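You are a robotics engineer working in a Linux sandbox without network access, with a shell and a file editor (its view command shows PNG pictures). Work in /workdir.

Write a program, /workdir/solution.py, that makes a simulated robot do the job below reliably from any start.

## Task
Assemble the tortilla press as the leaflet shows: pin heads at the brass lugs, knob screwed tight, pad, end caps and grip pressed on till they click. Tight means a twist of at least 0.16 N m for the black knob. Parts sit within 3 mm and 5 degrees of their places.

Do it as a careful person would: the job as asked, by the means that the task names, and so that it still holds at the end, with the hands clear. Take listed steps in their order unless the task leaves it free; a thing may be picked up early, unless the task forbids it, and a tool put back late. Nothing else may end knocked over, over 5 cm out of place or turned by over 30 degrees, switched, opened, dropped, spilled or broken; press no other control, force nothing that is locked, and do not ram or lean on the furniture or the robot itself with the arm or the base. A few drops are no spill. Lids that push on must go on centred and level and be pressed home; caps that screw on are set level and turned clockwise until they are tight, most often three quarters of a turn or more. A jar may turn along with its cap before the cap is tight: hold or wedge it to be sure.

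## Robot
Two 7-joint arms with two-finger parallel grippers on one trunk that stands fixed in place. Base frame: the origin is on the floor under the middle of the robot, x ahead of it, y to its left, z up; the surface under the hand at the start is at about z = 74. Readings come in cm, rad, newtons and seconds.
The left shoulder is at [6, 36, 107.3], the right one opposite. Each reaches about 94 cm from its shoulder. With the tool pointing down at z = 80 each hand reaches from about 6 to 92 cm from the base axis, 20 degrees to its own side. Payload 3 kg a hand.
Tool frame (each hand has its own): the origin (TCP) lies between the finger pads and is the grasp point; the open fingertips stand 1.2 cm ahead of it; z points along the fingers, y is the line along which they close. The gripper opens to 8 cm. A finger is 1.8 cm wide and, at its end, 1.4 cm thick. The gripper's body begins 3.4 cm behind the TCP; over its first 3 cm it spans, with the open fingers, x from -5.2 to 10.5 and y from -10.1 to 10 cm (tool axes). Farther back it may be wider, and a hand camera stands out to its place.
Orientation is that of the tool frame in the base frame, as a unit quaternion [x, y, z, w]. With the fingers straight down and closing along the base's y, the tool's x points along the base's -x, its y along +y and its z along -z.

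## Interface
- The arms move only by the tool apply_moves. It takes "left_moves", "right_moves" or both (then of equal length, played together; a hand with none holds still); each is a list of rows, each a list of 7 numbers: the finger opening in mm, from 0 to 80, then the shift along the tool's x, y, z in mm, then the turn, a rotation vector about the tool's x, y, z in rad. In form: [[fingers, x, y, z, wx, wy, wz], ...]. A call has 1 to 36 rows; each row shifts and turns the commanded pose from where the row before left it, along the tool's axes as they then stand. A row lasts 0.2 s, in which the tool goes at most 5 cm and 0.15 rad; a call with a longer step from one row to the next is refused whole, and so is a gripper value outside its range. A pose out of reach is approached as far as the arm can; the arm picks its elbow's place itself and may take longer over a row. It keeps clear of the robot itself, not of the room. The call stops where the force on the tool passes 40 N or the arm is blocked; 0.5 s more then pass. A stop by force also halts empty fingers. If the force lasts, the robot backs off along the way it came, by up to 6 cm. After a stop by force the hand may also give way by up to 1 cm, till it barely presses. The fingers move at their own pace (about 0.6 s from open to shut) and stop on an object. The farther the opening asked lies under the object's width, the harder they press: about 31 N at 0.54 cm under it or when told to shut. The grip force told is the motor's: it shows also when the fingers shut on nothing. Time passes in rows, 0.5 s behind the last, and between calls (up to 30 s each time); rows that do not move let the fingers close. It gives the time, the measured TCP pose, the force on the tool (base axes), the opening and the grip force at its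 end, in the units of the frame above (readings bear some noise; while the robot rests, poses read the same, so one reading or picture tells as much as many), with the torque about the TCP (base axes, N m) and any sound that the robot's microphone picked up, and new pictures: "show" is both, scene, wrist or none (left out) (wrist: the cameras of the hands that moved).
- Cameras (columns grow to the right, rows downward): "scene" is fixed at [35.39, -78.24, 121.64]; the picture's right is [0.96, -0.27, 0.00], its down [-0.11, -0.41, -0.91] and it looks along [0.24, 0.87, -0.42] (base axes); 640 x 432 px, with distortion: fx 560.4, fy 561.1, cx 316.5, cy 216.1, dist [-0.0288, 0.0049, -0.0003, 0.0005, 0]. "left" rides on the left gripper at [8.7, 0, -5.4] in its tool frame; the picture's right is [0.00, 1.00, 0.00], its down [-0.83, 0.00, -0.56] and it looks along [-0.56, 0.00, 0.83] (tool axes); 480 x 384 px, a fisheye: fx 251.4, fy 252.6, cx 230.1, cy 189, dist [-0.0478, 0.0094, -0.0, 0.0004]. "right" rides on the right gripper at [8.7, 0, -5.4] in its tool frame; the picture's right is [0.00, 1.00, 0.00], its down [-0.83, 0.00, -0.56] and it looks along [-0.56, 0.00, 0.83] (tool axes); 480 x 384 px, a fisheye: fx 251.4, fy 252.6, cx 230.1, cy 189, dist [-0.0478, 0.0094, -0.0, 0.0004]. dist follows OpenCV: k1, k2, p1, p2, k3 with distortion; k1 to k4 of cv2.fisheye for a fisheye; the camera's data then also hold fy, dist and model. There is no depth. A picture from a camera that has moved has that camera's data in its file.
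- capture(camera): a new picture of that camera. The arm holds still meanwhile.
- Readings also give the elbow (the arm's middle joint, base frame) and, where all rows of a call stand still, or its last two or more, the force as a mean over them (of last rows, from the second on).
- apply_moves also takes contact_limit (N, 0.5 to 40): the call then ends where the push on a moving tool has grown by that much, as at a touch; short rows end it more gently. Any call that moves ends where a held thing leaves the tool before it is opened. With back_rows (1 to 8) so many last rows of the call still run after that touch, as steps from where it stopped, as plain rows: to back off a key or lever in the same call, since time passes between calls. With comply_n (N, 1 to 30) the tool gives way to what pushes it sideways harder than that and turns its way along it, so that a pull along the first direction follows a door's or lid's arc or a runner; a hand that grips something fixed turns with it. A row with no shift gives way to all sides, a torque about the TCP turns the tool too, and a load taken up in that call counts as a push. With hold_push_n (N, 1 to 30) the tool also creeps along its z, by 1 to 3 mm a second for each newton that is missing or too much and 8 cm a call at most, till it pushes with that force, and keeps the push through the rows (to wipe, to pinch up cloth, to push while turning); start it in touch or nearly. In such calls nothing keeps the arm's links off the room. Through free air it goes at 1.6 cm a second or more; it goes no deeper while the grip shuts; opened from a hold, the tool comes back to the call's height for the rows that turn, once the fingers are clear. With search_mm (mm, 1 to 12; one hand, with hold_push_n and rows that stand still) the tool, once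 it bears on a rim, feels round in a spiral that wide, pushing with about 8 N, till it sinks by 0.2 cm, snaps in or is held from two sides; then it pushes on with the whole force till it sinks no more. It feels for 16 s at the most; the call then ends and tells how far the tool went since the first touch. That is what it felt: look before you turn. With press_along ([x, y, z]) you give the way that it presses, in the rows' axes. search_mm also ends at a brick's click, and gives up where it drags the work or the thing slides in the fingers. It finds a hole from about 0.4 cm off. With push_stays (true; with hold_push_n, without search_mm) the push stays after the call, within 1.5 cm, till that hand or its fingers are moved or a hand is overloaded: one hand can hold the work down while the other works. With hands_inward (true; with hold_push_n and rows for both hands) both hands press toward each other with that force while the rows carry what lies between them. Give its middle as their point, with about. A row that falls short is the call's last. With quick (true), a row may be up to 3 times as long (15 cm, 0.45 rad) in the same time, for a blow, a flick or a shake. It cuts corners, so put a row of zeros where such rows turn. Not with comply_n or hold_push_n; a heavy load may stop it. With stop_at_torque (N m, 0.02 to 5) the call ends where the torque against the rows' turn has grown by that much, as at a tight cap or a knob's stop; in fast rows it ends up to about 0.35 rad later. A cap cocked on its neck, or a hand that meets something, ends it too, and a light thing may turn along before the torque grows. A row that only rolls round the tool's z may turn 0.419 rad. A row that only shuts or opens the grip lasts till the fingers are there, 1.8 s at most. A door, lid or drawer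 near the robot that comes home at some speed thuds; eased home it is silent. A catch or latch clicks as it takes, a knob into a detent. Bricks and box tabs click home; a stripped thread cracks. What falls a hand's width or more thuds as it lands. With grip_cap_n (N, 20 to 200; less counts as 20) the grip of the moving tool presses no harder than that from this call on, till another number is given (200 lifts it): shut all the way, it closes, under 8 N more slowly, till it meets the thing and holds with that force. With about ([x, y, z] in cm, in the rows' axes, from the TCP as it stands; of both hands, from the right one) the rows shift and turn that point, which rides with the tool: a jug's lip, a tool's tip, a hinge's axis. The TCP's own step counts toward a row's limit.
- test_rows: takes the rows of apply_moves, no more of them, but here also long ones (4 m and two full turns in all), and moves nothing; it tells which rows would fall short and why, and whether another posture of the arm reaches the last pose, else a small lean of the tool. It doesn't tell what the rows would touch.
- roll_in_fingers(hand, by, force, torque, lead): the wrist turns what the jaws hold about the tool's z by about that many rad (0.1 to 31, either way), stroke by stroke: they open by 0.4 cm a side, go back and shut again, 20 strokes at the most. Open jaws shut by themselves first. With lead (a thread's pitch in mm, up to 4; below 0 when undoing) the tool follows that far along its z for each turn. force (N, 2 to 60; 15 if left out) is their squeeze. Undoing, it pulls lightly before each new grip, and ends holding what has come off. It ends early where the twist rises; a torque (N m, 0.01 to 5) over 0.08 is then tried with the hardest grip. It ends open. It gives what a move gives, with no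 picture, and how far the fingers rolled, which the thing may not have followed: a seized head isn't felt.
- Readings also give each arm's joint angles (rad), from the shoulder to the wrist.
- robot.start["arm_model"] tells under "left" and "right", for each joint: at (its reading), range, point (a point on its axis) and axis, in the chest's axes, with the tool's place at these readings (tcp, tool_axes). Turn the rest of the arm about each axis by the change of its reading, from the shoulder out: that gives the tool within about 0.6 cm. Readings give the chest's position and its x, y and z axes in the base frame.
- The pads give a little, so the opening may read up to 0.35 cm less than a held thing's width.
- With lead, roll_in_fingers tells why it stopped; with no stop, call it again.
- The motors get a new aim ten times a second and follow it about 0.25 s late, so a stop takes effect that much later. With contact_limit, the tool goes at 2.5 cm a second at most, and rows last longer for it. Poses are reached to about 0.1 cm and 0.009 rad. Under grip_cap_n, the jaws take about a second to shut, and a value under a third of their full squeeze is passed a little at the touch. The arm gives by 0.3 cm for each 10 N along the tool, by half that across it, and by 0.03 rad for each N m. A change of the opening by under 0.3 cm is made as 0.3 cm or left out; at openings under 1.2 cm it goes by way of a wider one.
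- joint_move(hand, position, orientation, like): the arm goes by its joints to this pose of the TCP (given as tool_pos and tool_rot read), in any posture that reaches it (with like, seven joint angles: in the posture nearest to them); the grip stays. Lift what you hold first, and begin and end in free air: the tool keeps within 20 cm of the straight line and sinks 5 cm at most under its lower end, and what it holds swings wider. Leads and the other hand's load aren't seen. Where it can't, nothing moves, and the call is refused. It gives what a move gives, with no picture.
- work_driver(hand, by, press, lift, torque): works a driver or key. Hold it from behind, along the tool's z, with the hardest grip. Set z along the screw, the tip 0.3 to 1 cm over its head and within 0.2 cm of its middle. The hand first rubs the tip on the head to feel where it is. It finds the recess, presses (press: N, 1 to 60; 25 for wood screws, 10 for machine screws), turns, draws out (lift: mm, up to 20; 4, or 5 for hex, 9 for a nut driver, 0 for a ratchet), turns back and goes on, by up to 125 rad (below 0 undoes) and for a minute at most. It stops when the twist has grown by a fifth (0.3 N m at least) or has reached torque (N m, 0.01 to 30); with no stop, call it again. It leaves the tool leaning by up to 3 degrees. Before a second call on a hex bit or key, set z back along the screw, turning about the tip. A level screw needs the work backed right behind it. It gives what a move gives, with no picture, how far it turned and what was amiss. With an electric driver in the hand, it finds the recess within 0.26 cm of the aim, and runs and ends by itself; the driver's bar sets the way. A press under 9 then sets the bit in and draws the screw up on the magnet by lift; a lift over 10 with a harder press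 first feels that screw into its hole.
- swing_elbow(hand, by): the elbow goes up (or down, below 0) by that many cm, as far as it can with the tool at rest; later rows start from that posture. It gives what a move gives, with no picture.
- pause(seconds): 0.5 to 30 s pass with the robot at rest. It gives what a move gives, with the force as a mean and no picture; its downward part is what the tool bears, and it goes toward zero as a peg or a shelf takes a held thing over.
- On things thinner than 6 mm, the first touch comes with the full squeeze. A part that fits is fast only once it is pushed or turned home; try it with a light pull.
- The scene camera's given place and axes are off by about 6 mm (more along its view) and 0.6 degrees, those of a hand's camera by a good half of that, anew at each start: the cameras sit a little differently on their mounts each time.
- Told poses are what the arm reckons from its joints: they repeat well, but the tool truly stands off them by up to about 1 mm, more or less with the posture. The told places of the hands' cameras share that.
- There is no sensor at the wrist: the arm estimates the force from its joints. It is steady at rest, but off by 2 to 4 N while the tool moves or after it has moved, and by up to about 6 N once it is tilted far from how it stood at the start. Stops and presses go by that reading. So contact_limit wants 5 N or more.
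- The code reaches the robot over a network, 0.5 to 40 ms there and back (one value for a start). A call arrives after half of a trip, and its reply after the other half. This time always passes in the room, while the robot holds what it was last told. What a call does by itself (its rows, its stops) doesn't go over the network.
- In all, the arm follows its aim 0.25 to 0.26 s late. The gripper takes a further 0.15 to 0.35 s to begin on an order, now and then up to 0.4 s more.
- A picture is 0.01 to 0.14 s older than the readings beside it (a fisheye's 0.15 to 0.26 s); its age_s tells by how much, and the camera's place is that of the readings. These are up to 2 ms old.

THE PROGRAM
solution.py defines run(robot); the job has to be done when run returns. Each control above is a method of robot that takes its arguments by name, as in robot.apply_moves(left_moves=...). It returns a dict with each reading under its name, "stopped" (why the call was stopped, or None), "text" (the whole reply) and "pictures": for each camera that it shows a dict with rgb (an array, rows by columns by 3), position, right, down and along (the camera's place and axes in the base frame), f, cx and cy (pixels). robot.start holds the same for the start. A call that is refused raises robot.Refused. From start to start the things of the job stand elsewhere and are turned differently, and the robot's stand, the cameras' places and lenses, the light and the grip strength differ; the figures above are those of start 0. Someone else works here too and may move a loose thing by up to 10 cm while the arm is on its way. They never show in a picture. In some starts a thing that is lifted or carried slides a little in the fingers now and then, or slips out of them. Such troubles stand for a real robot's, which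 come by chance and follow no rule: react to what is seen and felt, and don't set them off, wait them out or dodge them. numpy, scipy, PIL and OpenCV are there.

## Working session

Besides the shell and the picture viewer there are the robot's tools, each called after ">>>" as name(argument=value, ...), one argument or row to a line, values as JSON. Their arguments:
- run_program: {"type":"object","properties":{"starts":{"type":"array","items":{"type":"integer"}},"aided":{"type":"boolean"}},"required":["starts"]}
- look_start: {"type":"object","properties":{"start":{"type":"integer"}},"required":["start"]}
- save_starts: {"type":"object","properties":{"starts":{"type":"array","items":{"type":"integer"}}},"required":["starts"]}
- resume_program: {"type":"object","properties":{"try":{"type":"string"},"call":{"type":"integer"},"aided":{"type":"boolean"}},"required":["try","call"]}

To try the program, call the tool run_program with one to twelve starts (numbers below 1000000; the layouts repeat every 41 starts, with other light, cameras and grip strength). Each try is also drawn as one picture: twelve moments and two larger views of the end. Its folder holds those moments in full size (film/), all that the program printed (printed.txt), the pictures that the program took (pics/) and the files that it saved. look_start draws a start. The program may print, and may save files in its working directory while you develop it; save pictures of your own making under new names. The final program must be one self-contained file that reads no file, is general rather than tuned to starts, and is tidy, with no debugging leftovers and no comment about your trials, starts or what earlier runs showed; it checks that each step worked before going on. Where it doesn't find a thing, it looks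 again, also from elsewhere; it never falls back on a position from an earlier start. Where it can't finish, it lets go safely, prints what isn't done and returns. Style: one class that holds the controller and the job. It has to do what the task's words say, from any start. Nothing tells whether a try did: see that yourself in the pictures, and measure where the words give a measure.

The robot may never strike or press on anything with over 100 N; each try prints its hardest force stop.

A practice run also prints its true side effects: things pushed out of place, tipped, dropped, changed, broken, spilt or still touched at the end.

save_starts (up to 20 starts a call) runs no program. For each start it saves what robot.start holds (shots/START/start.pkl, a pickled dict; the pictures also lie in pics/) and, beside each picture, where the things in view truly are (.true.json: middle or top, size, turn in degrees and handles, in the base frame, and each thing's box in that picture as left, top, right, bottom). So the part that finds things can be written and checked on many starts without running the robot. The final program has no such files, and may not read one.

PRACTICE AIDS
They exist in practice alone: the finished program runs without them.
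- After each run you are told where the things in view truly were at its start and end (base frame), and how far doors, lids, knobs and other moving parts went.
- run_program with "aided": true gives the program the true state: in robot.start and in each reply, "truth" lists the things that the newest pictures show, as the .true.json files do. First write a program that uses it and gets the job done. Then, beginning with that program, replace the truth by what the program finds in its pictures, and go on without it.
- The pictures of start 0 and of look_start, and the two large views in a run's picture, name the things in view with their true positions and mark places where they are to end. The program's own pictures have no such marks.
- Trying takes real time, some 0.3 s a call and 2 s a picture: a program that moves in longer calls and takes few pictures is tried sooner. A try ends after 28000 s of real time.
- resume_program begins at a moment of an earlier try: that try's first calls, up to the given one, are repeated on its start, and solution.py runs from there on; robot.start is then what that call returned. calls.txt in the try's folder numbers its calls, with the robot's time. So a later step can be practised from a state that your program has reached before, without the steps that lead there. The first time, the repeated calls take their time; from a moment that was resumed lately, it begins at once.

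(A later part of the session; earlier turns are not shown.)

```bash
cd /workdir; awk 'NR>=330 && NR<=520' runs/044_start5034/calls.txt | cut -c1-80 | paste - - - - | column -t | cut -c1-200; ls runs/044_start5034/pics | sed -n 100,200p | paste - - - - - - - -; ls runs/044_start5034/film; cat dev/mont.py; cat dev/tail.py
```

```text
1176_left.png	117_left.json	117_left.png	1184_right.json	1184_right.png	1191_left.json	1191_left.png	1195_left.json
1195_left.png	1202_right.json	1202_right.png	1209_left.json	1209_left.png	1213_left.json	1213_left.png	1217_left.json
1217_left.png	1221_left.json	1221_left.png	1228_right.json	1228_right.png	122_left.json	122_left.png	1236_left.json
1236_left.png	1240_left.json	1240_left.png	1244_left.json	1244_left.png	1248_left.json	1248_left.png	1252_left.json
1252_left.png	1256_left.json	1256_left.png	1263_right.json	1263_right.png	1270_left.json	1270_left.png	1274_left.json
1274_left.png	1278_left.json	1278_left.png	1282_left.json	1282_left.png	1286_left.json	1286_left.png	1290_left.json
1290_left.png	1297_right.json	1297_right.png	1305_left.json	1305_left.png	1309_left.json	1309_left.png	130_right.json
130_right.png	1316_right.json	1316_right.png	1323_left.json	1323_left.png	1327_left.json	1327_left.png	1334_right.json
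1334_right.png	1341_left.json	1341_left.png	1345_left.json	1345_left.png	1349_left.json	1349_left.png	134_right.json
134_right.png	1353_left.json	1353_left.png	1357_left.json	1357_left.png	1362_left.json	1362_left.png	1369_right.json
1369_right.png	1376_left.json	1376_left.png	137_right.json	137_right.png	1380_left.json	1380_left.png	1387_right.json
1387_right.png	1394_left.json	1394_left.png	1398_left.json	1398_left.png	1405_right.json	1405_right.png	1412_left.json
1412_left.png	1416_left.json	1416_left.png	141_right.json	141_right.png			
00_0s.png
01_85s.png
02_188s.png
03_304s.png
04_606s.png
05_962s.png
06_1363s.png
07_1883s.png
08_2590s.png
09_3046s.png
10_3573s.png
11_4063s.png
import sys
from PIL import Image, ImageDraw
# usage: mont.py dir cols scale crop(w,h) names...
d=sys.argv[1]; cols=int(sys.argv[2]); sc=float(sys.argv[3]); w,h=map(int,sys.argv[4].split(',')); names=sys.argv[5:]
W,H=int(w*sc),int(h*sc)
M=Image.new('RGB',(W*cols,H*((len(names)+cols-1)//cols)))
for k,n in enumerate(names):
    im=Image.open(f'{d}/{n}.png')
    cx,cy=(230,189) if w<480 else (im.width//2,im.height//2)
    im=im.crop((cx-w//2,cy-h//2,cx+w//2,cy+h//2))
    if 'scene' not in n: im=im.rotate(180)
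    im=im.resize((W,H),Image.LANCZOS); ImageDraw.Draw(im).text((4,4),n,fill=(0,255,0))
    M.paste(im,((k%cols)*W,(k//cols)*H))
M.save('/workdir/m0.png')


# ================= DEV RECORDER (never part of the final file) =================
import pickle, re, time, traceback, functools
np.set_printoptions(precision=2, suppress=True, linewidth=200)
_LOG = open('log.txt', 'w'); _S = SimpleNamespace(n=0, depth=0, truth=None, job=None, calls=0, views=0, t0=time.time())
def log(*a): print(' ' * _S.depth + ' '.join(str(x) for x in a), file=_LOG, flush=True)
_NAMES = {'press': 'press base', 'base': 'press base', 'lid': 'press lid', 'lever': 'press lever', 'grip': 'wooden grip', 'knob': 'black knob', 'pad': 'white pad', 'pin': 'steel pin', 'cap': 'black end cap'}
def _err(name, pose):
    ts = [t for t in (_S.truth or []) if t['name'] == _NAMES.get(name)]
    if not ts: return 'no truth'
    c = carry(pose, KINDS['base' if name == 'press' else name].shape.centre - ((0, 0, .6) if name in ('press', 'base') else 0))
    t = min(ts, key=lambda t: norm(c - t['centre']))
    return 'err %s dyaw %.1f tilt %s' % (c - t['centre'], (np.degrees(np.arctan2(pose[1, 0], pose[0, 0])) - t['yaw'] + 90) % 360 - 180, t['tilt'])
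class _Robot:
    def __init__(s, r): s.r = r; s.start = r.start; s.Refused = r.Refused; _S.truth = r.start.get('truth')
    def __getattr__(s, name):
        def call(**kw):
            try: rep = getattr(s.r, name)(**kw)
            except s.Refused as e: log('REFUSED', name, kw.get('position'), kw.get('like'), str(e)[:300]); _S.calls += 1; raise
            _S.calls += 1
            if rep.get('pictures'): _S.truth = rep.get('truth')
            hand = kw.get('hand') or ('left' if 'left_moves' in kw else 'right')
            notes = [l[:150] for l in rep['text'].split('\n') if l.strip() and not re.match(r'(left_|right_|clock|chest|left joints|right joints|stops so|hardest|picture|truth)', l)]
            opts = {k: v for k, v in kw.items() if not k.endswith('moves') and k not in ('show', 'hand', 'position', 'orientation', 'like')}
            if name == 'joint_move': opts = 't %.0f elbow %s q3 %.2f' % (rep['clock'], np.round(rep[hand + '_elbow']), rep[hand + '_joint angles'][2])
            if notes or opts:
                log('.%d' % _S.calls, hand[0], name[:5], opts, 'at', np.array(rep[hand + '_tool_pos']), 'F', rep[hand + '_contact_force'], 'op', rep[hand + '_opening'], *notes)
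            return rep
        return call
def _wrap(name):
    f = getattr(PressAssembly, name)
    @functools.wraps(f)
    def g(self, *a, **k):
        what = [getattr(x, 'name', x) for x in a if isinstance(x, str) or hasattr(x, 'name')] if name != 'do_step' else [a[0], STEPS[a[0]].name]
        log('>', name, *what, '@%d' % _S.calls); _S.depth += 1
        try: return f(self, *a, **k)
        except RuntimeError as e:
            if not getattr(e, 'told', 0): log('!! SETBACK', e); e.told = 1
            raise
        finally: _S.depth -= 1
    setattr(PressAssembly, name, g)
for _n in 'calibrate thread_pin slip_on survey locate place_base do_step pick put_down move_aside tip_over roll_over line_up lower push_on slide_in press_grip inspect click_cap screw_knob recover set_right withdraw'.split():
    if hasattr(PressAssembly, _n): _wrap(_n)
def _after(name):
    def deco(h):
        f = getattr(PressAssembly, name)
        def g(self, *a, **k):
            r = f(self, *a, **k); h(self, r, *a, **k); return r
        setattr(PressAssembly, name, g)
    return deco
@_after('view')
def _(self, v, hand):
    _S.views += 1; v.name = 'v%03d' % _S.views; p = dict(self.reading['pictures'][hand]); p['rgb'] = cv2.imencode('.png', p['rgb'])[1]
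    state = dict(board=self.board, press=self.press and self.press.pose, fitted=[(q.name, q.place) for q in self.fitted], loose=[(q.name, q.pose) for q in self.loose],
                 held=self.held and (self.held.part.name, self.held.hand, self.held.hold), mount=self.mount[hand].pose, hand=hand)
    pickle.dump(dict(pic=p, truth=_S.truth, read={k: x for k, x in self.reading.items() if k not in ('pictures', 'truth')}, state=state), open(v.name + '.pkl', 'wb'))
_refit = refit
def refit(*a, **k):
    _S.fit = _refit(*a, **k)
    if a[1] is LUGS: _S.lugs = _S.fit
    return _S.fit
def _share(views, shape, pose, others=()): return '%s share %.2f' % ([v.name for v in views], judge(views, shape, pose, others).share)
@_after('track')
def _(self, r, part, views): log('track', part.name, _share(views, part.kind.shape, part.pose, self.bodies(part)), _err(part.name, part.pose))
@_after('measure')
def _(self, r, part, views, *a): log('measure', part.name, [v.name for v in views], 'share %.2f' % _S.fit.share, 'misfit', self.misfit(part) * np.repeat([1, 57.3], 3), _err(part.name, self.press.pose @ part.place))
@_after('sense_hold')
def _(self, r, v): log('hold', v.name, 'share %.2f' % _S.fit.share, min((untwist(self.held.hold @ g) * np.repeat([1, 57.3], 3) for g in self.held.part.kind.grasps), key=norm), _err(self.held.part.name, self.tool(v.hand) @ self.held.hold))
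@_after('find')
def _(self, r, kind, views, *a, **k):
    name = next((n for n in KINDS if KINDS[n] is kind), 'press')
    log('find', name, views[-1].name, *['| share %.2f at %s h %.0f up %.2f %s' % (f.share, f.pose[:3, 3], heading(f.pose), f.pose[2, 2], _err(name, f.pose)) for f in r])
@_after('track_press')
def _(self, r, views, *a): log("press", [v.name for v in views], 'share %.2f' % _S.lugs.share, 'at', self.press.pose[:2, 3], '%.1f' % heading(self.press.pose), _err('press', self.press.pose))
@_after('home_in')
def _(self, r, hand, goal):
    u = untwist(inv(goal) @ self.tool(hand)) * np.repeat([1, 57.3], 3)
    if norm(u[:3]) > .07 or norm(u[3:]) > .5: log('home_in', hand[0], u)
@_after('short_by')
def _(self, r, step): log('short_by %.2f' % r)
@_after('set_fingers')
def _(self, r, hand, op): log('fingers', hand[0], '%.1f' % op, r)
TRIES = 9
_true_up = true_up
def true_up(*a):
    r = _true_up(*a); log('true_up', untwist(r) * np.repeat([1, 57.3], 3)); return r
def dev_run(job): job.run()
def run(robot):
    job = PressAssembly(_Robot(robot))
    try: dev_run(job)
    except Exception: log(traceback.format_exc()); print(traceback.format_exc()[-700:])
    log('calls', _S.calls, 'views', _S.views, 'clock', job.reading['clock'], 'real %.0f' % (time.time() - _S.t0))
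    print('setbacks:', [l.strip()[11:] for l in open('log.txt') if '!! SETBACK' in l])bash: column: command not found
```

```bash
cd /workdir && cat src/b_seeing.py; cat src/c_planning.py
```

```text
# ---------------------------------------------------------------- seeing

# How far a part may be from its guessed pose: cm along, then degrees about, three axes.
LYING, STANDING = (1, 1, 0.002, 0.01, 0.01, 8), (0.4, 0.4, 0.002, 0.01, 0.01, 0.6)
SWINGING, HELD = (0.2, 0.1, 0.002, 0.01, 0.01, 1.5), (0.03, 0.05, 0.3, 1, 3, 0.5)
LEANING = (1, 1, 0.7, 6, 6, 8)
# The share of its edges by which a part counts as found: beyond doubt, a small one, one on its seat, a big one.
PLAIN, SEEN, SHOWING, GLIMPSED = 0.45, 0.36, 0.3, 0.25


def make_view(picture, tool, mount, screens, hand):
    """A hand camera's picture, ready for measuring. screens are the (shape, pose) pairs that stand in its way."""
    rgb = picture["rgb"].astype(np.float32)
    red, green, blue = cv2.split(np.log(cv2.GaussianBlur(rgb, (0, 0), 0.8) + 6))
    return SimpleNamespace(
        tool=tool, camera=tool @ mount, focal=np.array([picture["f"], picture["fy"]]), bend=[*picture["dist"][::-1], 1],
        centre=np.array([picture["cx"], picture["cy"]]), tints=cv2.merge([green, red - green, green - blue]),
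        tones=cv2.GaussianBlur(np.sqrt(rgb + 8) * 16, (0, 0), 0.6), screens=list(screens), hand=hand, flows={},
        ignored=np.zeros(rgb.shape[:2], np.uint8))


def project(view, pose, points):
    """The pixels of points that are given in the frame pose."""
    points = carry(inv(view.camera) @ pose, points)
    radius = np.hypot(points[..., :1], points[..., 1:2]) + 1e-9
    angle = np.arctan2(radius, points[..., 2:])
    return points[..., :2] * angle * np.polyval(view.bend, angle ** 2) / radius * view.focal + view.centre


def in_frame(view, pixels):
    """Which pixels lie in the lens's circle and clear of the gripper's body."""
    offset = pixels - view.centre
    return ((norm(offset, axis=-1) < 232) & (offset[..., 1] < 168 - offset[..., 0] ** 2 / 1000)
            & (pixels.min(-1) > 5) & (pixels[..., 0] < view.tones.shape[1] - 6))


def sample(image, pixels, how=cv2.INTER_LINEAR):
    return cv2.remap(image, pixels.astype(np.float32), None, how)


def cover(view, bodies, margin):
    """A mask of the pixels that the placed shapes take up."""
    mask = np.zeros(view.tones.shape[:2], np.uint8)
    for shape, pose in bodies:
        pixels = project(view, pose, shape.points).clip(-2000, 2000).astype(np.int32)
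        for solid in range(len(shape.planes)):
            cv2.fillConvexPoly(mask, cv2.convexHull(pixels[shape.owner == solid]), 1)
    return cv2.dilate(mask, np.ones((2 * margin + 1,) * 2, np.uint8))


def outline(view, shape, pose, others=()):
    """The edge points of a placed shape that a view shows, with their pixels, normals and weights."""
    eye = carry(inv(pose), view.camera[:3, 3])
    ray = unit(eye - shape.points)
    front, back = (ray * shape.front).sum(1), (ray * shape.back).sum(1)
    rim = front * back < 0
    index = np.flatnonzero(rim | (shape.crease & (np.minimum(front, back) > 0.15)))
    index = index[in_frame(view, project(view, pose, shape.points[index]))]
    index = index[view.ignored[tuple(project(view, pose, shape.points[index]).round().astype(int).T[::-1])] == 0]
    index = index[~hidden(shape, shape.points[index], eye, shape.owner[index])]
    for other, other_pose in [*view.screens, *others]:
        relative = inv(other_pose) @ pose
        index = index[~hidden(other, carry(relative, shape.points[index]), carry(relative, eye), grow=0.06)]
    points = shape.points[index]
    pixels = project(view, pose, points)
    stroke = project(view, pose, points + shape.tangent[index] * shape.length[index, None]) - pixels
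    return SimpleNamespace(points=points, pixels=pixels, normals=unit(stroke[:, ::-1] * [-1, 1]),
                           crosswise=np.abs(shape.tangent[index, X]) < 0.7,
                           weights=norm(stroke, axis=1) * shape.stress[index] * np.where(rim[index], 1, 0.5))


def agreement(view, pixels, normals, blur):
    """From -1 to 1: how clearly the picture has an edge with these normals at these pixels."""
    if blur not in view.flows:
        smooth = cv2.GaussianBlur(view.tones, (0, 0), blur)
        across, down = cv2.Sobel(smooth, -1, 1, 0), cv2.Sobel(smooth, -1, 0, 1)
        xx, yy, xy = (across * across).sum(2), (down * down).sum(2), (across * down).sum(2)
        view.flows[blur] = cv2.merge([xx - yy, 2 * xy]) / (xx + yy + 6 * np.median(xx + yy))[..., None]
    doubled = np.column_stack([normals[:, 0] ** 2 - normals[:, 1] ** 2, 2 * normals.prod(1)])
    return (sample(view.flows[blur], pixels) * doubled).sum(-1)


def snap(view, edge, reach):
    """How far along its normal each edge point finds the picture's edge, and how clear that is."""
    steps = np.arange(-reach - 1, reach + 1.1, 0.5)
    line = edge.pixels[:, None] + steps[:, None] * edge.normals[:, None]
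    beside = edge.normals[:, None, ::-1] * [-1, 1]
    profile = sum(sample(view.tones, line + k * beside, cv2.INTER_CUBIC) for k in (-1, 0, 1))
    slope = norm(profile[:, 2:] - profile[:, :-2], axis=2)
    before, here, after, steps = slope[:, :-2], slope[:, 1:-1], slope[:, 2:], steps[2:-2]
    merit = ((here >= before) & (here > after)) * np.sqrt(here) * np.exp(-(steps / reach) ** 2)
    best = np.arange(len(merit)), merit.argmax(1)
    offset = steps[best[1]] + (before - after)[best] / np.minimum((before - 2 * here + after)[best], -1e-3) / 4
    found = edge.pixels + offset[:, None] * edge.normals
    return offset, agreement(view, found[None], edge.normals, 0.7)[0].clip(0) * (merit[best] > 0)


def adjust(views, shape, place, spread, others=(), reaches=(6, 4, 3, 2, 2)):
    """Finds the values that lay a shape's edges on the pictures. place(values, k) is the shape's pose
    in view k; spread tells how far each value may plausibly lie from 0."""
    values, prior = np.zeros(len(spread)), np.diag(1 / np.square(spread))
    for reach in reaches:
        slopes, misses, weights = [np.zeros((0, len(spread)))], [[]], [[]]
        for k, view in enumerate(views):
            edge = outline(view, shape, place(values, k), others)
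            if len(edge.points):
                offset, clarity = snap(view, edge, reach)
                moved = [project(view, place(values + step, k), edge.points) for step in np.eye(len(values)) * 1e-4]
                slopes.append(((np.array(moved) - edge.pixels) * edge.normals).sum(2).T / 1e-4)
                misses.append(offset)
                weights.append(clarity * edge.weights / 12)
        slopes, misses, weights = np.vstack(slopes), np.concatenate(misses), np.concatenate(weights)
        change = np.zeros(len(values))
        for _ in range(5):
            trusted = slopes.T * weights / (1 + ((misses - slopes @ change) * 4 / reach) ** 2)
            change = np.linalg.solve(trusted @ slopes + prior, trusted @ misses - prior @ values)
        values += change
    return values


def judge(views, shape, pose, others=()):
    """A fit: the pose, the share of its edges that the pictures show, the evidence for it, and the share of its
    crosswise edges alone, which tells a long part from a mere line."""
    found, length = np.zeros((2, 2))
    for view in views:
        edge = outline(view, shape, pose, others)
        if len(edge.points):
            offset, clarity = snap(view, edge, 2)
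            weights = np.array([edge.weights, edge.weights * edge.crosswise])
            found += weights @ (clarity * np.exp(-offset ** 2 / 3))
            length += weights.sum(1)
    share, ends = found / (length + 15)
    return SimpleNamespace(pose=pose, share=share, ends=ends, evidence=found[0] - 0.3 * length[0])


def best_of(fits):
    return max(fits, key=lambda fit: fit.evidence)


def refine(views, shape, pose, spread, pivot=None, others=()):
    """The fit near a pose. spread refers to the frame pivot, or else to the room's axes at the shape's middle."""
    pivot = shift(*carry(pose, shape.centre)) if pivot is None else pivot
    inner = inv(pivot) @ pose
    values = adjust(views, shape, lambda values, k: pivot @ twist(values) @ inner,
                    np.r_[spread[:3], np.radians(spread[3:])], others)
    return judge(views, shape, pivot @ twist(values) @ inner, others)


def refit(views, shape, pose, rivals, spread, pivot=None, others=(), margin=1.2):
    """The fit near a pose, unless one near a rival pose is better by a margin."""
    same, *moved = (refine(views, shape, start, spread, pivot, others) for start in (pose, *rivals))
    best = max(moved, key=lambda fit: fit.share)
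    return best if best.share > max(margin * same.share, GLIMPSED) else same


def search(views, shape, poses, moves, others=()):
    """Each pose shifted by that of the moves which suits the pictures best; the most promising first."""
    results = []
    for pose in poses:
        total, length = np.zeros(len(moves)), 15.0
        for view in views:
            edge = outline(view, shape, pose, others)
            if len(edge.points):
                slopes = [project(view, shift(*step) @ pose, edge.points) - edge.pixels for step in np.eye(3) / 2]
                blur = np.clip(round(0.2 * np.median(norm(slopes, axis=2).max(0)), 0), 1, 2)
                pixels = edge.pixels + np.tensordot(moves * 2, slopes, 1)
                total += agreement(view, pixels, edge.normals, blur) @ edge.weights
                length += edge.weights.sum()
        results.append((total.max() / length, shift(*moves[total.argmax()]) @ pose))
    return [pose for _, pose in sorted(results, key=lambda result: -result[0])]


def lattice(reach, step, axes=np.eye(3)[:2]):
    """Shifts on a grid that some axes span."""
    ticks = np.arange(-round(reach / step), round(reach / step) + 1) * step
    return np.array(list(product(ticks, repeat=len(axes)))) @ axes


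def hunt(views, shape, pose, others):
    """The likeliest pose of a shape that may have been pushed a little."""
    centre = shift(*pose[:3, 3])
    turned = [centre @ turn(Z, yaw) @ inv(centre) @ pose for yaw in (0, -1.5, 1.5, -3, 3, -4.5, 4.5)]
    return search(views, shape, turned, lattice(1.2, 0.15), others)[0]


def fit_mount(picture, tool, hand):
    """How a camera truly sits in its tool's frame, judged by where it shows the open fingers."""
    told = np.eye(4)
    told[:3] = np.column_stack([picture[key] for key in ("right", "down", "along", "position")])
    views = [make_view(picture, UPRIGHT, inv(tool) @ told, [], hand)]
    rough = search(views, FINGER_EDGES, [UPRIGHT], lattice(1.3, 0.1, np.diag([1, 0.7, 1.1])))[0]
    fit = refine(views, FINGER_EDGES, rough, (0.3, 0.3, 0.3, 0.25, 0.25, 0.25), views[0].camera)
    return SimpleNamespace(pose=inv(fit.pose) @ views[0].camera, share=fit.share)


def true_up(views, shape, pose):
    """The slight move of a camera on its tool that makes its views of a thing from opposite sides agree."""
    def place(values, k):
        return views[k].tool @ inv(twist(values[:6])) @ inv(views[k].tool) @ pose @ twist(values[6:])
    spread = np.r_[0.015, 0.015, 0.015, np.radians([0.2, 0.4, 0.2]), STANDING[:3], np.radians(STANDING[3:])]
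    return twist(adjust(views, shape, place, spread, reaches=(6, 5, 4, 3, 2, 2))[:6])


def hole_ahead(views, shape, pose, others):
    """The pose of a cap or the grip, or that pose turned end for end if the other end looks more like a hole."""
    rim, facing = shape.rings[0]
    disc = np.array([rim * (1, size, size) for size in (0.3, 0.55, 0.8, 1.05)])
    contrasts = [[], []]
    for view in views:
        fitted = refine([view], shape, pose, LYING, others=others).pose
        for seen, way in zip(contrasts, (fitted, fitted @ turn(Z, 180))):
            if unit(carry(inv(way), view.camera[:3, 3]) - rim.mean(0)) @ facing > 0.2:
                seen.append(sample(view.tints, project(view, way, disc))[..., 0].std())
    return pose @ turn(Z, 180) if all(contrasts) and max(contrasts[1]) > 1.4 * max(contrasts[0]) else pose


def spots(views, kind, frame, half, step, bodies=()):
    """The likeliest places for a kind of part in the plane of a frame, by its colour and size from above."""
    grid = np.stack(np.meshgrid(*(np.arange(-h, h, step) for h in half), [0], indexing="ij"), -1)[:, :, 0]
    total, weight = np.zeros((2, *grid.shape[:2]))
    for view in views:
        pixels = project(view, frame, grid)
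        taken = sample(cover(view, [*view.screens, *bodies], 2), pixels, cv2.INTER_NEAREST)
        clear = in_frame(view, pixels) & (taken == 0)
        if clear.any():
            tint = sample(view.tints, pixels) @ kind.colour
            nearness = clear * (30 / norm(carry(frame, grid) - view.camera[:3, 3], axis=-1)) ** 6
            total += nearness * (tint - np.median(tint[clear]))
            weight += nearness
    known, top = (weight > 0).astype(np.float32), (total / (weight + 1e-9)).astype(np.float32)
    length, width = kind.outline
    band = np.clip(width / 2, 0.8, 2.5)
    ticks = step * np.arange(-(count := int((np.hypot(length, width) / 2 + band) / step)), count + 1)
    offsets = np.stack(np.meshgrid(ticks, ticks, [0], indexing="ij"), -1)[:, :, 0]
    best = np.full(top.shape, -9.0)
    for yaw in np.linspace(0, 180, 1 + int(min(2 * (length - width) / band, 45)), endpoint=False):
        u, v, _ = carry(turn(Z, -yaw), offsets).transpose(2, 0, 1)
        past_end, past_side = np.abs(u) - length / 2, np.abs(v) - width / 2
        outside = np.hypot(u, v) - width / 2 if length == width else np.maximum(past_end, past_side)
        sector = np.where(past_end > past_side, u > 0, 2 + (v > 0))
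        zones = [(outside <= 0) & (outside > -2 * band)]
        zones += [(outside > 0) & (outside < band) & (sector == k) for k in range(4)]
        amounts, shares = (np.array([cv2.filter2D(image, -1, zone / zone.sum(), borderType=cv2.BORDER_CONSTANT)
                                     for zone in zones]) for image in (top, known))
        means = amounts / np.maximum(shares, 0.3)
        best = np.maximum(best, (means[0] - (means[1:].max(0) + means[1:].mean(0)) / 2) * shares[0].clip(0, 0.6) / 0.6)
    size = 2 * int(min(max(width, 0.4 * length), 10) / step / 2 + 2) + 1
    peaks = [tuple(peak) for peak in np.argwhere(best == cv2.dilate(best, np.ones((size, size))))]
    return sorted(((best[peak], carry(frame, grid[peak])) for peak in peaks), key=lambda spot: -spot[0])


def settle(views, kind, point, ground, others=()):
    """The best fit of a part that lies about at a point, among all its ways to lie and turn."""
    shape, fits, size = kind.shape, [], min(kind.shape.radius, 15)
    eye = views[0].camera[:3, 3]
    for rest in kind.rests:
        centre = carry(rest, shape.centre)
        spot = shift(*eye + (point - eye) * (ground + centre - eye)[Z] / (point - eye)[Z])
        starts = [spot @ turn(Z, yaw) @ shift(*-centre) @ rest
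                  for yaw in np.linspace(0, 360, int(max(18, 8 * size)), endpoint=False)]
        likely = search(views, shape, starts, lattice(1, 1 / 7) * (1.1 + 0.12 * size), others)
        fits += [refine(views, shape, pose, LYING, others=others) for pose in likely[:6 if size < 5 else 4]]
< truncated lines 265-281 >
...for x, y in edge.pixels.round().astype(int):
            cv2.circle(ignored, (x, y), 3, 1, -1)
    return SimpleNamespace(**{**vars(view), "ignored": ignored})


def prop_up(views, kind, point, others):
    """The best fit of a fallen part at a point: it may lean on something, or lie on the press."""
    shape, rough = kind.shape, settle(views[:1], kind, point, BOARD + 1.5, others).pose
    centred = turn(Z, -heading(rough)) @ shift(*-carry(rough, shape.centre)) @ rough
    tilts = np.degrees(np.arcsin(np.linspace(0.2, 1, 5) * min(3 / shape.radius, 0.65)))
    ways = [(turn(Z, way) @ turn(Y, tilt) @ turn(Z, -way), BOARD) for way in range(0, 360, 45) for tilt in tilts]
    ways += [(UPRIGHT, BOARD + height) for height in (2.4, 3.4)]
    starts = []
    for (lean, ground), flip, yaw in product(ways, (0, 180), (-11, 0, 11)):
        pose = turn(Z, heading(rough) + flip + yaw) @ lean @ centred
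        starts.append(shift(*point[:2], ground - carry(pose, shape.corners)[:, Z].min()) @ pose)
    likely = search(views, shape, starts, lattice(1, 0.1) * (1.3 + 0.17 * shape.radius), others)
    fits = [refine(views, shape, pose, LEANING, others=others) for pose in likely[:8]]
    return best_of(refine(views, shape, fit.pose, LEANING, others=others) for fit in fits)


# ---------------------------------------------------------------- reach and room

SIDE = {"left": 1, "right": -1}
OTHER = {"left": "right", "right": "left"}
SHOULDER = {hand: np.array([6.0, 36.0 * side, 107.3]) for hand, side in SIDE.items()}
PARK = {hand: shift(36, 39 * side, 103) @ DOWN for hand, side in SIDE.items()}
GAPE = 1.5                               # how much wider than a part the fingers come down on it
TOO_HARD = 10.0                          # the effort of a pose that can't be had
CAMERA_EDGE = [(10.2, -1.5, -4.4), (10.2, 1.5, -4.4)]
PIN_PINCHES = [(shift(2.2, 0, 0.75), 0.7, 1.0), (shift(4.2, 0, 0.95), 0.7, 1.2),
               (shift(2.3, 0, 0.75) @ turn(Z, 90), 6.8, 1.5),
               *((shift(-0.6, 0, 0.6) @ turn(Z, yaw), 1.7, 1.3) for yaw in (-35, 35))]


def arm_line(hand, tools):
    """From the shoulder to the wrist."""
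    return tools[..., :3, 3] - 21 * tools[..., :3, 2] - SHOULDER[hand]


def bearing(hand, tools):
    return azimuth(arm_line(hand, tools))


def wrist_roll(hand, tools):
    """The last joint's turn from the middle of its range. The nearer the wrist is, the steeper the forearm."""
    line = arm_line(hand, tools) * [1, 1, 0]
    forearm = unit(line) - [0, 0, 1] * (100 - norm(line, axis=-1, keepdims=True)) / 45
    return (azimuth(-(forearm[..., None] * tools[..., :3, :3]).sum(-2)) + 45 * SIDE[hand] + 180) % 360 - 180


def posture(hand, tool):
    """Joint angles to aim at: the elbow up, and never farther out than the shoulder. Close by, the upper arm leans
    back, and then it has to lean inward too."""
    across, line = -SIDE[hand] * np.radians(bearing(hand, tool)), arm_line(hand, tool)
    far, near = np.clip([(norm(line) - 40) / 15, (39 - norm(line)) / 4], 0, 1)
    swing = far * max(across, 0) - near * max(0.7 - across, 0)
    sideways = -SIDE[hand] * np.cross(unit(line), tool[:3, Z])[Z]
    return [swing, 0, across - swing, 2, 1.4 * sideways, 0.6, np.radians(SIDE[hand] * wrist_roll(hand, tool) - 45)]


def berth(hand, tools, others):
    """How far the other wrist stays from this arm, seen from above; below 0 where they cross."""
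    own, other = arm_line(hand, tools)[..., :2], arm_line(hand, others)[..., :2]
    way = unit(own)
    aside = SIDE[hand] * (way[..., 1] * other[..., 0] - way[..., 0] * other[..., 1])
    beyond = ((other - own) * way).sum(-1)
    return np.where(beyond > 0, np.hypot(aside, beyond), aside)


def hand_balls(opening):
    """(x, y, z, radius) of balls that stand for the gripper, its camera, its fingers and the wrist."""
    body = [(0, y, -5.9, 2.5) for y in np.linspace(-7.6, 7.6, 5)] + [(-3, 0, -6.6, 2.4), (8.4, 0, -6.3, 2.4)]
    fingers = [(0, side * (opening / 2 + out), z, 1.1) for side in (-1, 1) for out, z in ((0.7, 0.1), (2.2, -2.2))]
    return np.array(body + fingers + [(0, 0, -14, 5.5), (-8.8, 0, -21, 7)])


def price(*strains):
    """Turns strains, 0 at ease and 1 at a limit, into an effort."""
    strain = np.max(np.broadcast_arrays(0, *strains), axis=0)
    return np.where(strain > 1, TOO_HARD + 2 * strain, strain ** 2)


def effort(hand, tools, board, others=None):
    """How near tool poses come to the arm's limits, to the other arm, to the wall at the board's left and to the
    leaflet, which leans away behind the board."""
    others, wanted = (PARK[OTHER[hand]], 23.5) if others is None else (others, 24.5)
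    reach = norm(arm_line(hand, tools), axis=-1)
    between = np.minimum(berth(hand, tools, others), berth(OTHER[hand], others, tools))
    balls = carry(inv(board) @ tools, hand_balls(0)[:7, :3])
    overhang = (balls[..., X] - 0.45 * balls[..., Z]).max(-1) - BOARD_HALF[X]
    roll = np.abs(wrist_roll(hand, tools))
    outward = np.degrees(np.arcsin((tools[..., :2, 2] * unit(arm_line(hand, tools)[..., :2])).sum(-1)))
    return price((reach - 72) / 7, (38 - reach) / 8, (outward + 24 - reach) / 18, (roll - 120) / 32, roll / 600,
                 (wanted - between) / 5, (overhang + 2) / 2.5, (balls[..., Y].max(-1) - 53) / 4)


def within_reach(hand, tool):
    """A pose like this upright one that the arm takes with ease."""
    line = tool[:2, 3] - SHOULDER[hand][:2]
    tool = shift(*line * (np.clip(norm(line), 34, 75) / norm(line) - 1)) @ tool
    roll = wrist_roll(hand, tool)
    return tool @ turn(Z, roll - np.clip(roll, -145, 145))


def posts_at(posts, pose):
    """Posts in the parent frame of a pose; the pose may be tipped over."""
    tops = carry(pose, posts[:, [0, 1, 3]])[:, Z] + posts[:, 2] * norm(pose[Z, :2])
    return np.column_stack([carry(pose, posts[:, [0, 1, 3]] * [1, 1, 0.5])[:, :2], posts[:, 2], tops])


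def crowding(tools, opening, posts):
    """The effort of keeping the hand clear of posts."""
    balls = hand_balls(opening)
    centres, gaps = carry(tools, balls[:, :3]), np.inf
    for x, y, radius, top in posts:
        aside, above = np.hypot(centres[..., X] - x, centres[..., Y] - y) - radius, centres[..., Z] - top
        gaps = np.minimum(gaps, np.hypot(aside.clip(0), above.clip(0)) + np.maximum(aside, above).clip(None, 0))
    return price((1.2 - (gaps - balls[:, 3]).min(-1)) / 1.1)


def elbow_room(own, poses, posts):
    """The least gap, seen from above, between a part's posts at these poses and other posts."""
    centres, gaps = carry(poses, own[:, :3] * [1, 1, 0]), np.inf
    for x, y, radius, _ in posts:
        gaps = np.minimum(gaps, np.hypot(centres[..., X] - x, centres[..., Y] - y) - radius)
    return (gaps - own[:, 2]).min(-1)


def inset(board, points):
    """How far points lie inside the board's edge."""
    return (BOARD_HALF - np.abs(carry(inv(board), points)[..., :2])).min(-1)


def on_table(board, point, kind):
    """Whether a kind of part could lie at a point: before the leaflet and, if it is big, on the board."""
    before_leaflet = abs(carry(inv(board), point)[X] + 2) < BOARD_HALF[X] + 3
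    return before_leaflet and inset(board, point) > min(kind.shape.radius - 12, 0)


def rest_of(part):
    """The way to lie flat that is nearest to how a part lies or leans."""
    return max(part.kind.rests, key=lambda rest: rest[Z, :3] @ part.pose[Z, :3])


def right_side_up(part):
    return rest_of(part)[Z, Z] > 0.9


def lies_flat(part, board):
    """Whether a part lies level on the board, well inside its edge."""
    rest = rest_of(part)
    return (rest[Z, :3] @ part.pose[Z, :3] > 0.995 and abs(part.pose[Z, 3] - BOARD - rest[Z, 3]) < 0.5
            and inset(board, carry(part.pose, part.kind.shape.centre)) > 1.5)


def pinches(part):
    """(hub, width, effort) for the ways to pinch a part, the best first: the fingers close along the hub's y. One
    that is small or lies wrong is pinched by its middle, across or along its top; or askew, or by its top alone."""
    if part.kind.shape.radius > 3 and right_side_up(part):
        found = [(part.kind.grasps[0] @ inv(DOWN), part.kind.width, 0)]
        return found + PIN_PINCHES * (part.name == "pin")
    top, found = part.pose[:3, Z if abs(part.pose[Z, Z]) < 0.7 else Y], []
    for depth, yaw in product((1.7, -0.45), (0, 90, 30, 60, 120, 150)):
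        frame = inv(part.pose) @ shift(*carry(part.pose, part.kind.shape.centre)) @ turn(Z, azimuth(top) + yaw)
        corners = carry(inv(frame), part.kind.shape.corners)
        hub = frame @ shift(0.25, 0, max(corners[:, Z].min() + 1.5, corners[:, Z].max() - depth))
        found.append((hub, np.ptp(corners[:, Y]), 0.4 * (yaw > 0) + 0.8 * (depth < 0) + 1.2 * (yaw % 90 > 0)))
    return [(hub, width, extra) for hub, width, extra in found if width < 6]


def handles(part):
    """The ways to take a part just to move it. Off its middle, or leaning, the hand gets at it in tight places."""
    slides = {"grip": (0, -1.7, 1.3, -3.6, 2.8), "lever": (0, -2, 2, -4, 4, -6, 6, -8)}.get(part.name, (0, -0.7, 0.4))
    return [SimpleNamespace(grasps=hub @ shift(slide, 0, -0.7) @ turn(Y, lean) @ shift(z=0.7 + abs(lean) / 120) @ FLIPS,
                            width=width, extra=extra + 0.5 * abs(slide) ** 0.5 + abs(lean) / 30)
            for hub, width, extra in pinches(part) for slide, lean in product(slides, (0, -20, 20, -40, 40))]


def stubbing(tools, opening, board):
    """Whether a fingertip, an end of the gripper or its camera would hit the board or the table."""
    ends = np.array([(0.9, opening / 2 + 1.45, 1.2), (3, 10, -3.4)])
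    corners = carry(tools, np.vstack([CAMERA_EDGE, *(ends * (x, y, 1) for x, y in product((-1, 1), repeat=2))]))
    return (corners[..., Z] < np.where(inset(board, corners) > -0.2, BOARD, TABLE) + 0.05).any(-1)


def taking(kind, poses, board, posts, frames=UPRIGHT):
    """The efforts [..., hand, grasp] of picking a part up at these poses. The posts are given in frames."""
    tools, opening = poses[..., None, :, :] @ kind.grasps, min(kind.width + GAPE, 8.0)
    cramped = crowding(inv(frames)[..., None, :, :] @ tools, opening, posts)
    cramped = cramped + price(2 * stubbing(tools, opening, board))
    return np.stack([effort(hand, tools, board) + cramped for hand in SIDE], -2)


def backing(hand, presses, board, others):
    """The efforts [..., stop] of standing behind the press while the other hand pushes from the poses others."""
    return effort(hand, presses[..., None, :, :] @ BACKSTOPS, board, others) + np.abs(BACKSTOPS[:, Y, Z])


def seating(step, presses, board):
    """The efforts [..., hand, grasp] of doing a step on the press at these poses."""
    backs = BEHIND_HEAD if step.name == "cap" else 0, step.entry + 1.5
    ends = [presses[..., None, :, :] @ (step.seat @ shift(*-step.way * back) @ step.kind.grasps) for back in backs]
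    efforts = []
    for hand in SIDE:
        efforts.append(np.maximum(*(effort(hand, tools, board) for tools in ends)))
        if step.name == "grip":
            efforts[-1] += backing(OTHER[hand], presses, board, ends[0][..., :1, :, :]).min(-1, keepdims=True)
    return np.stack(efforts, -2) + (0 if step.kind.even else 0.3 * np.arange(len(step.kind.grasps)))


def pairing(kind, take, seat):
    """The efforts [..., hand, grasp] of taking a part and seating it with that same hold."""
    return take + (seat.min(-1, keepdims=True) if kind.even else seat)


def job_effort(presses, board, loose, done):
    """The effort of the steps that aren't done, with the base at these poses; a part may be put down on the way
    and taken anew."""
    own = np.vstack([KINDS["base"].posts] + [posts_at(step.kind.posts, step.seat) for step in STEPS if step.way[Z]])
    total, waiting = 0.0, list(loose)
    for step in STEPS[done:]:
        seat = seating(step, presses, board)
        part = next((part for part in waiting if part.name == step.name), None)
        if part is None:
            total += seat.min((-1, -2))
            continue
        waiting = [other for other in waiting if other is not part]
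        take = taking(step.kind, level(part.pose, BOARD + step.kind.rests[0][Z, 3]), board, own, presses)
        handed_over = take.min((-1, -2)) + seat.min((-1, -2)) + (4.0 if step.name == "lid" else 1.2)
        total += np.minimum(pairing(step.kind, take, seat).min((-1, -2)), handed_over)
    return total


def plan_drag(press, board, loose, posts, done, margin=2.0):
    """The best way to move the base, if any is worth it: a hand lifts a free pair of lugs a little, swings the base
    about the far foot, pulls or pushes it along and swings it again. Gives the hand, its grasp and the poses.
    These end early in a long pull, as the lugs creep in the fingers. A base that is hemmed in may pass other
    things more closely."""
    angles, lengths, own = np.arange(7) * 15, np.arange(9) * 2.0, KINDS["base"].posts
    pulls = np.array([[shift(sign * length) for length in lengths] for sign in (1, -1)])
    least, plan = job_effort(press, board, loose, done), None
    bother = 2.5 if least < TOO_HARD else 0.2
    for lug in [SHORT] * (done == 0) + [TALL] * (done <= 6):
        foot = shift(-lug[X, 3])
        swings = np.array([[foot @ turn(Z, sign * angle) @ inv(foot) for angle in angles] for sign in (1, -1)])
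        poses = press @ swings[:, :, None, None, None, None] @ pulls[:, :, None, None] @ swings
        _, first, _, pull, _, second = np.indices(poses.shape[:-2])
        footing = inset(board, (poses @ foot)[..., :3, 3])
        barred = footing < np.where(first + second, 1.0, min(1.0, footing.flat[0]))
        for room in (elbow_room(own, poses, [post]) for post in posts):
            barred |= room < min(margin, room.flat[0] - 0.1)
        standing = ~barred & (inset(board, carry(poses, [(-LUG, 0, 0), (LUG, 0, 0)])).min(-1) > 1.5)
        totals = np.full(barred.shape, np.inf)
        totals[standing] = job_effort(poses[standing], board, loose, done)
        totals += bother + 0.08 * (first + pull + second)
        for hand, grasp in product(SIDE, shift(lug[X, 3], 0, lug[Z, 3] - 1.85) @ FLIPS):
            efforts = effort(hand, poses @ grasp, board) + TOO_HARD * barred
            worst = np.maximum.accumulate(efforts[:, :, :1, :1, :1, :1], 1)
            worst = np.maximum(worst, np.maximum.accumulate(efforts[..., :1, :1], 3))
            worst = np.maximum(worst, np.maximum.accumulate(efforts, 5))
            costs = np.where(worst < TOO_HARD, totals + worst, np.inf)
            if costs.min() < least:
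                a, i, b, j, c, k = np.unravel_index(costs.argmin(), costs.shape)
                path = [*poses[a, :i, 0, 0, 0, 0], *poses[a, i, b, :j, 0, 0], *poses[a, i, b, j, c, :k + 1]]
                least, plan = costs.min(), (hand, grasp, path if j < 4 else path[:i + 4])
    if plan is None and least > TOO_HARD and margin > 1:
        return plan_drag(press, board, loose, posts, done, 0.7)
    return plan
```

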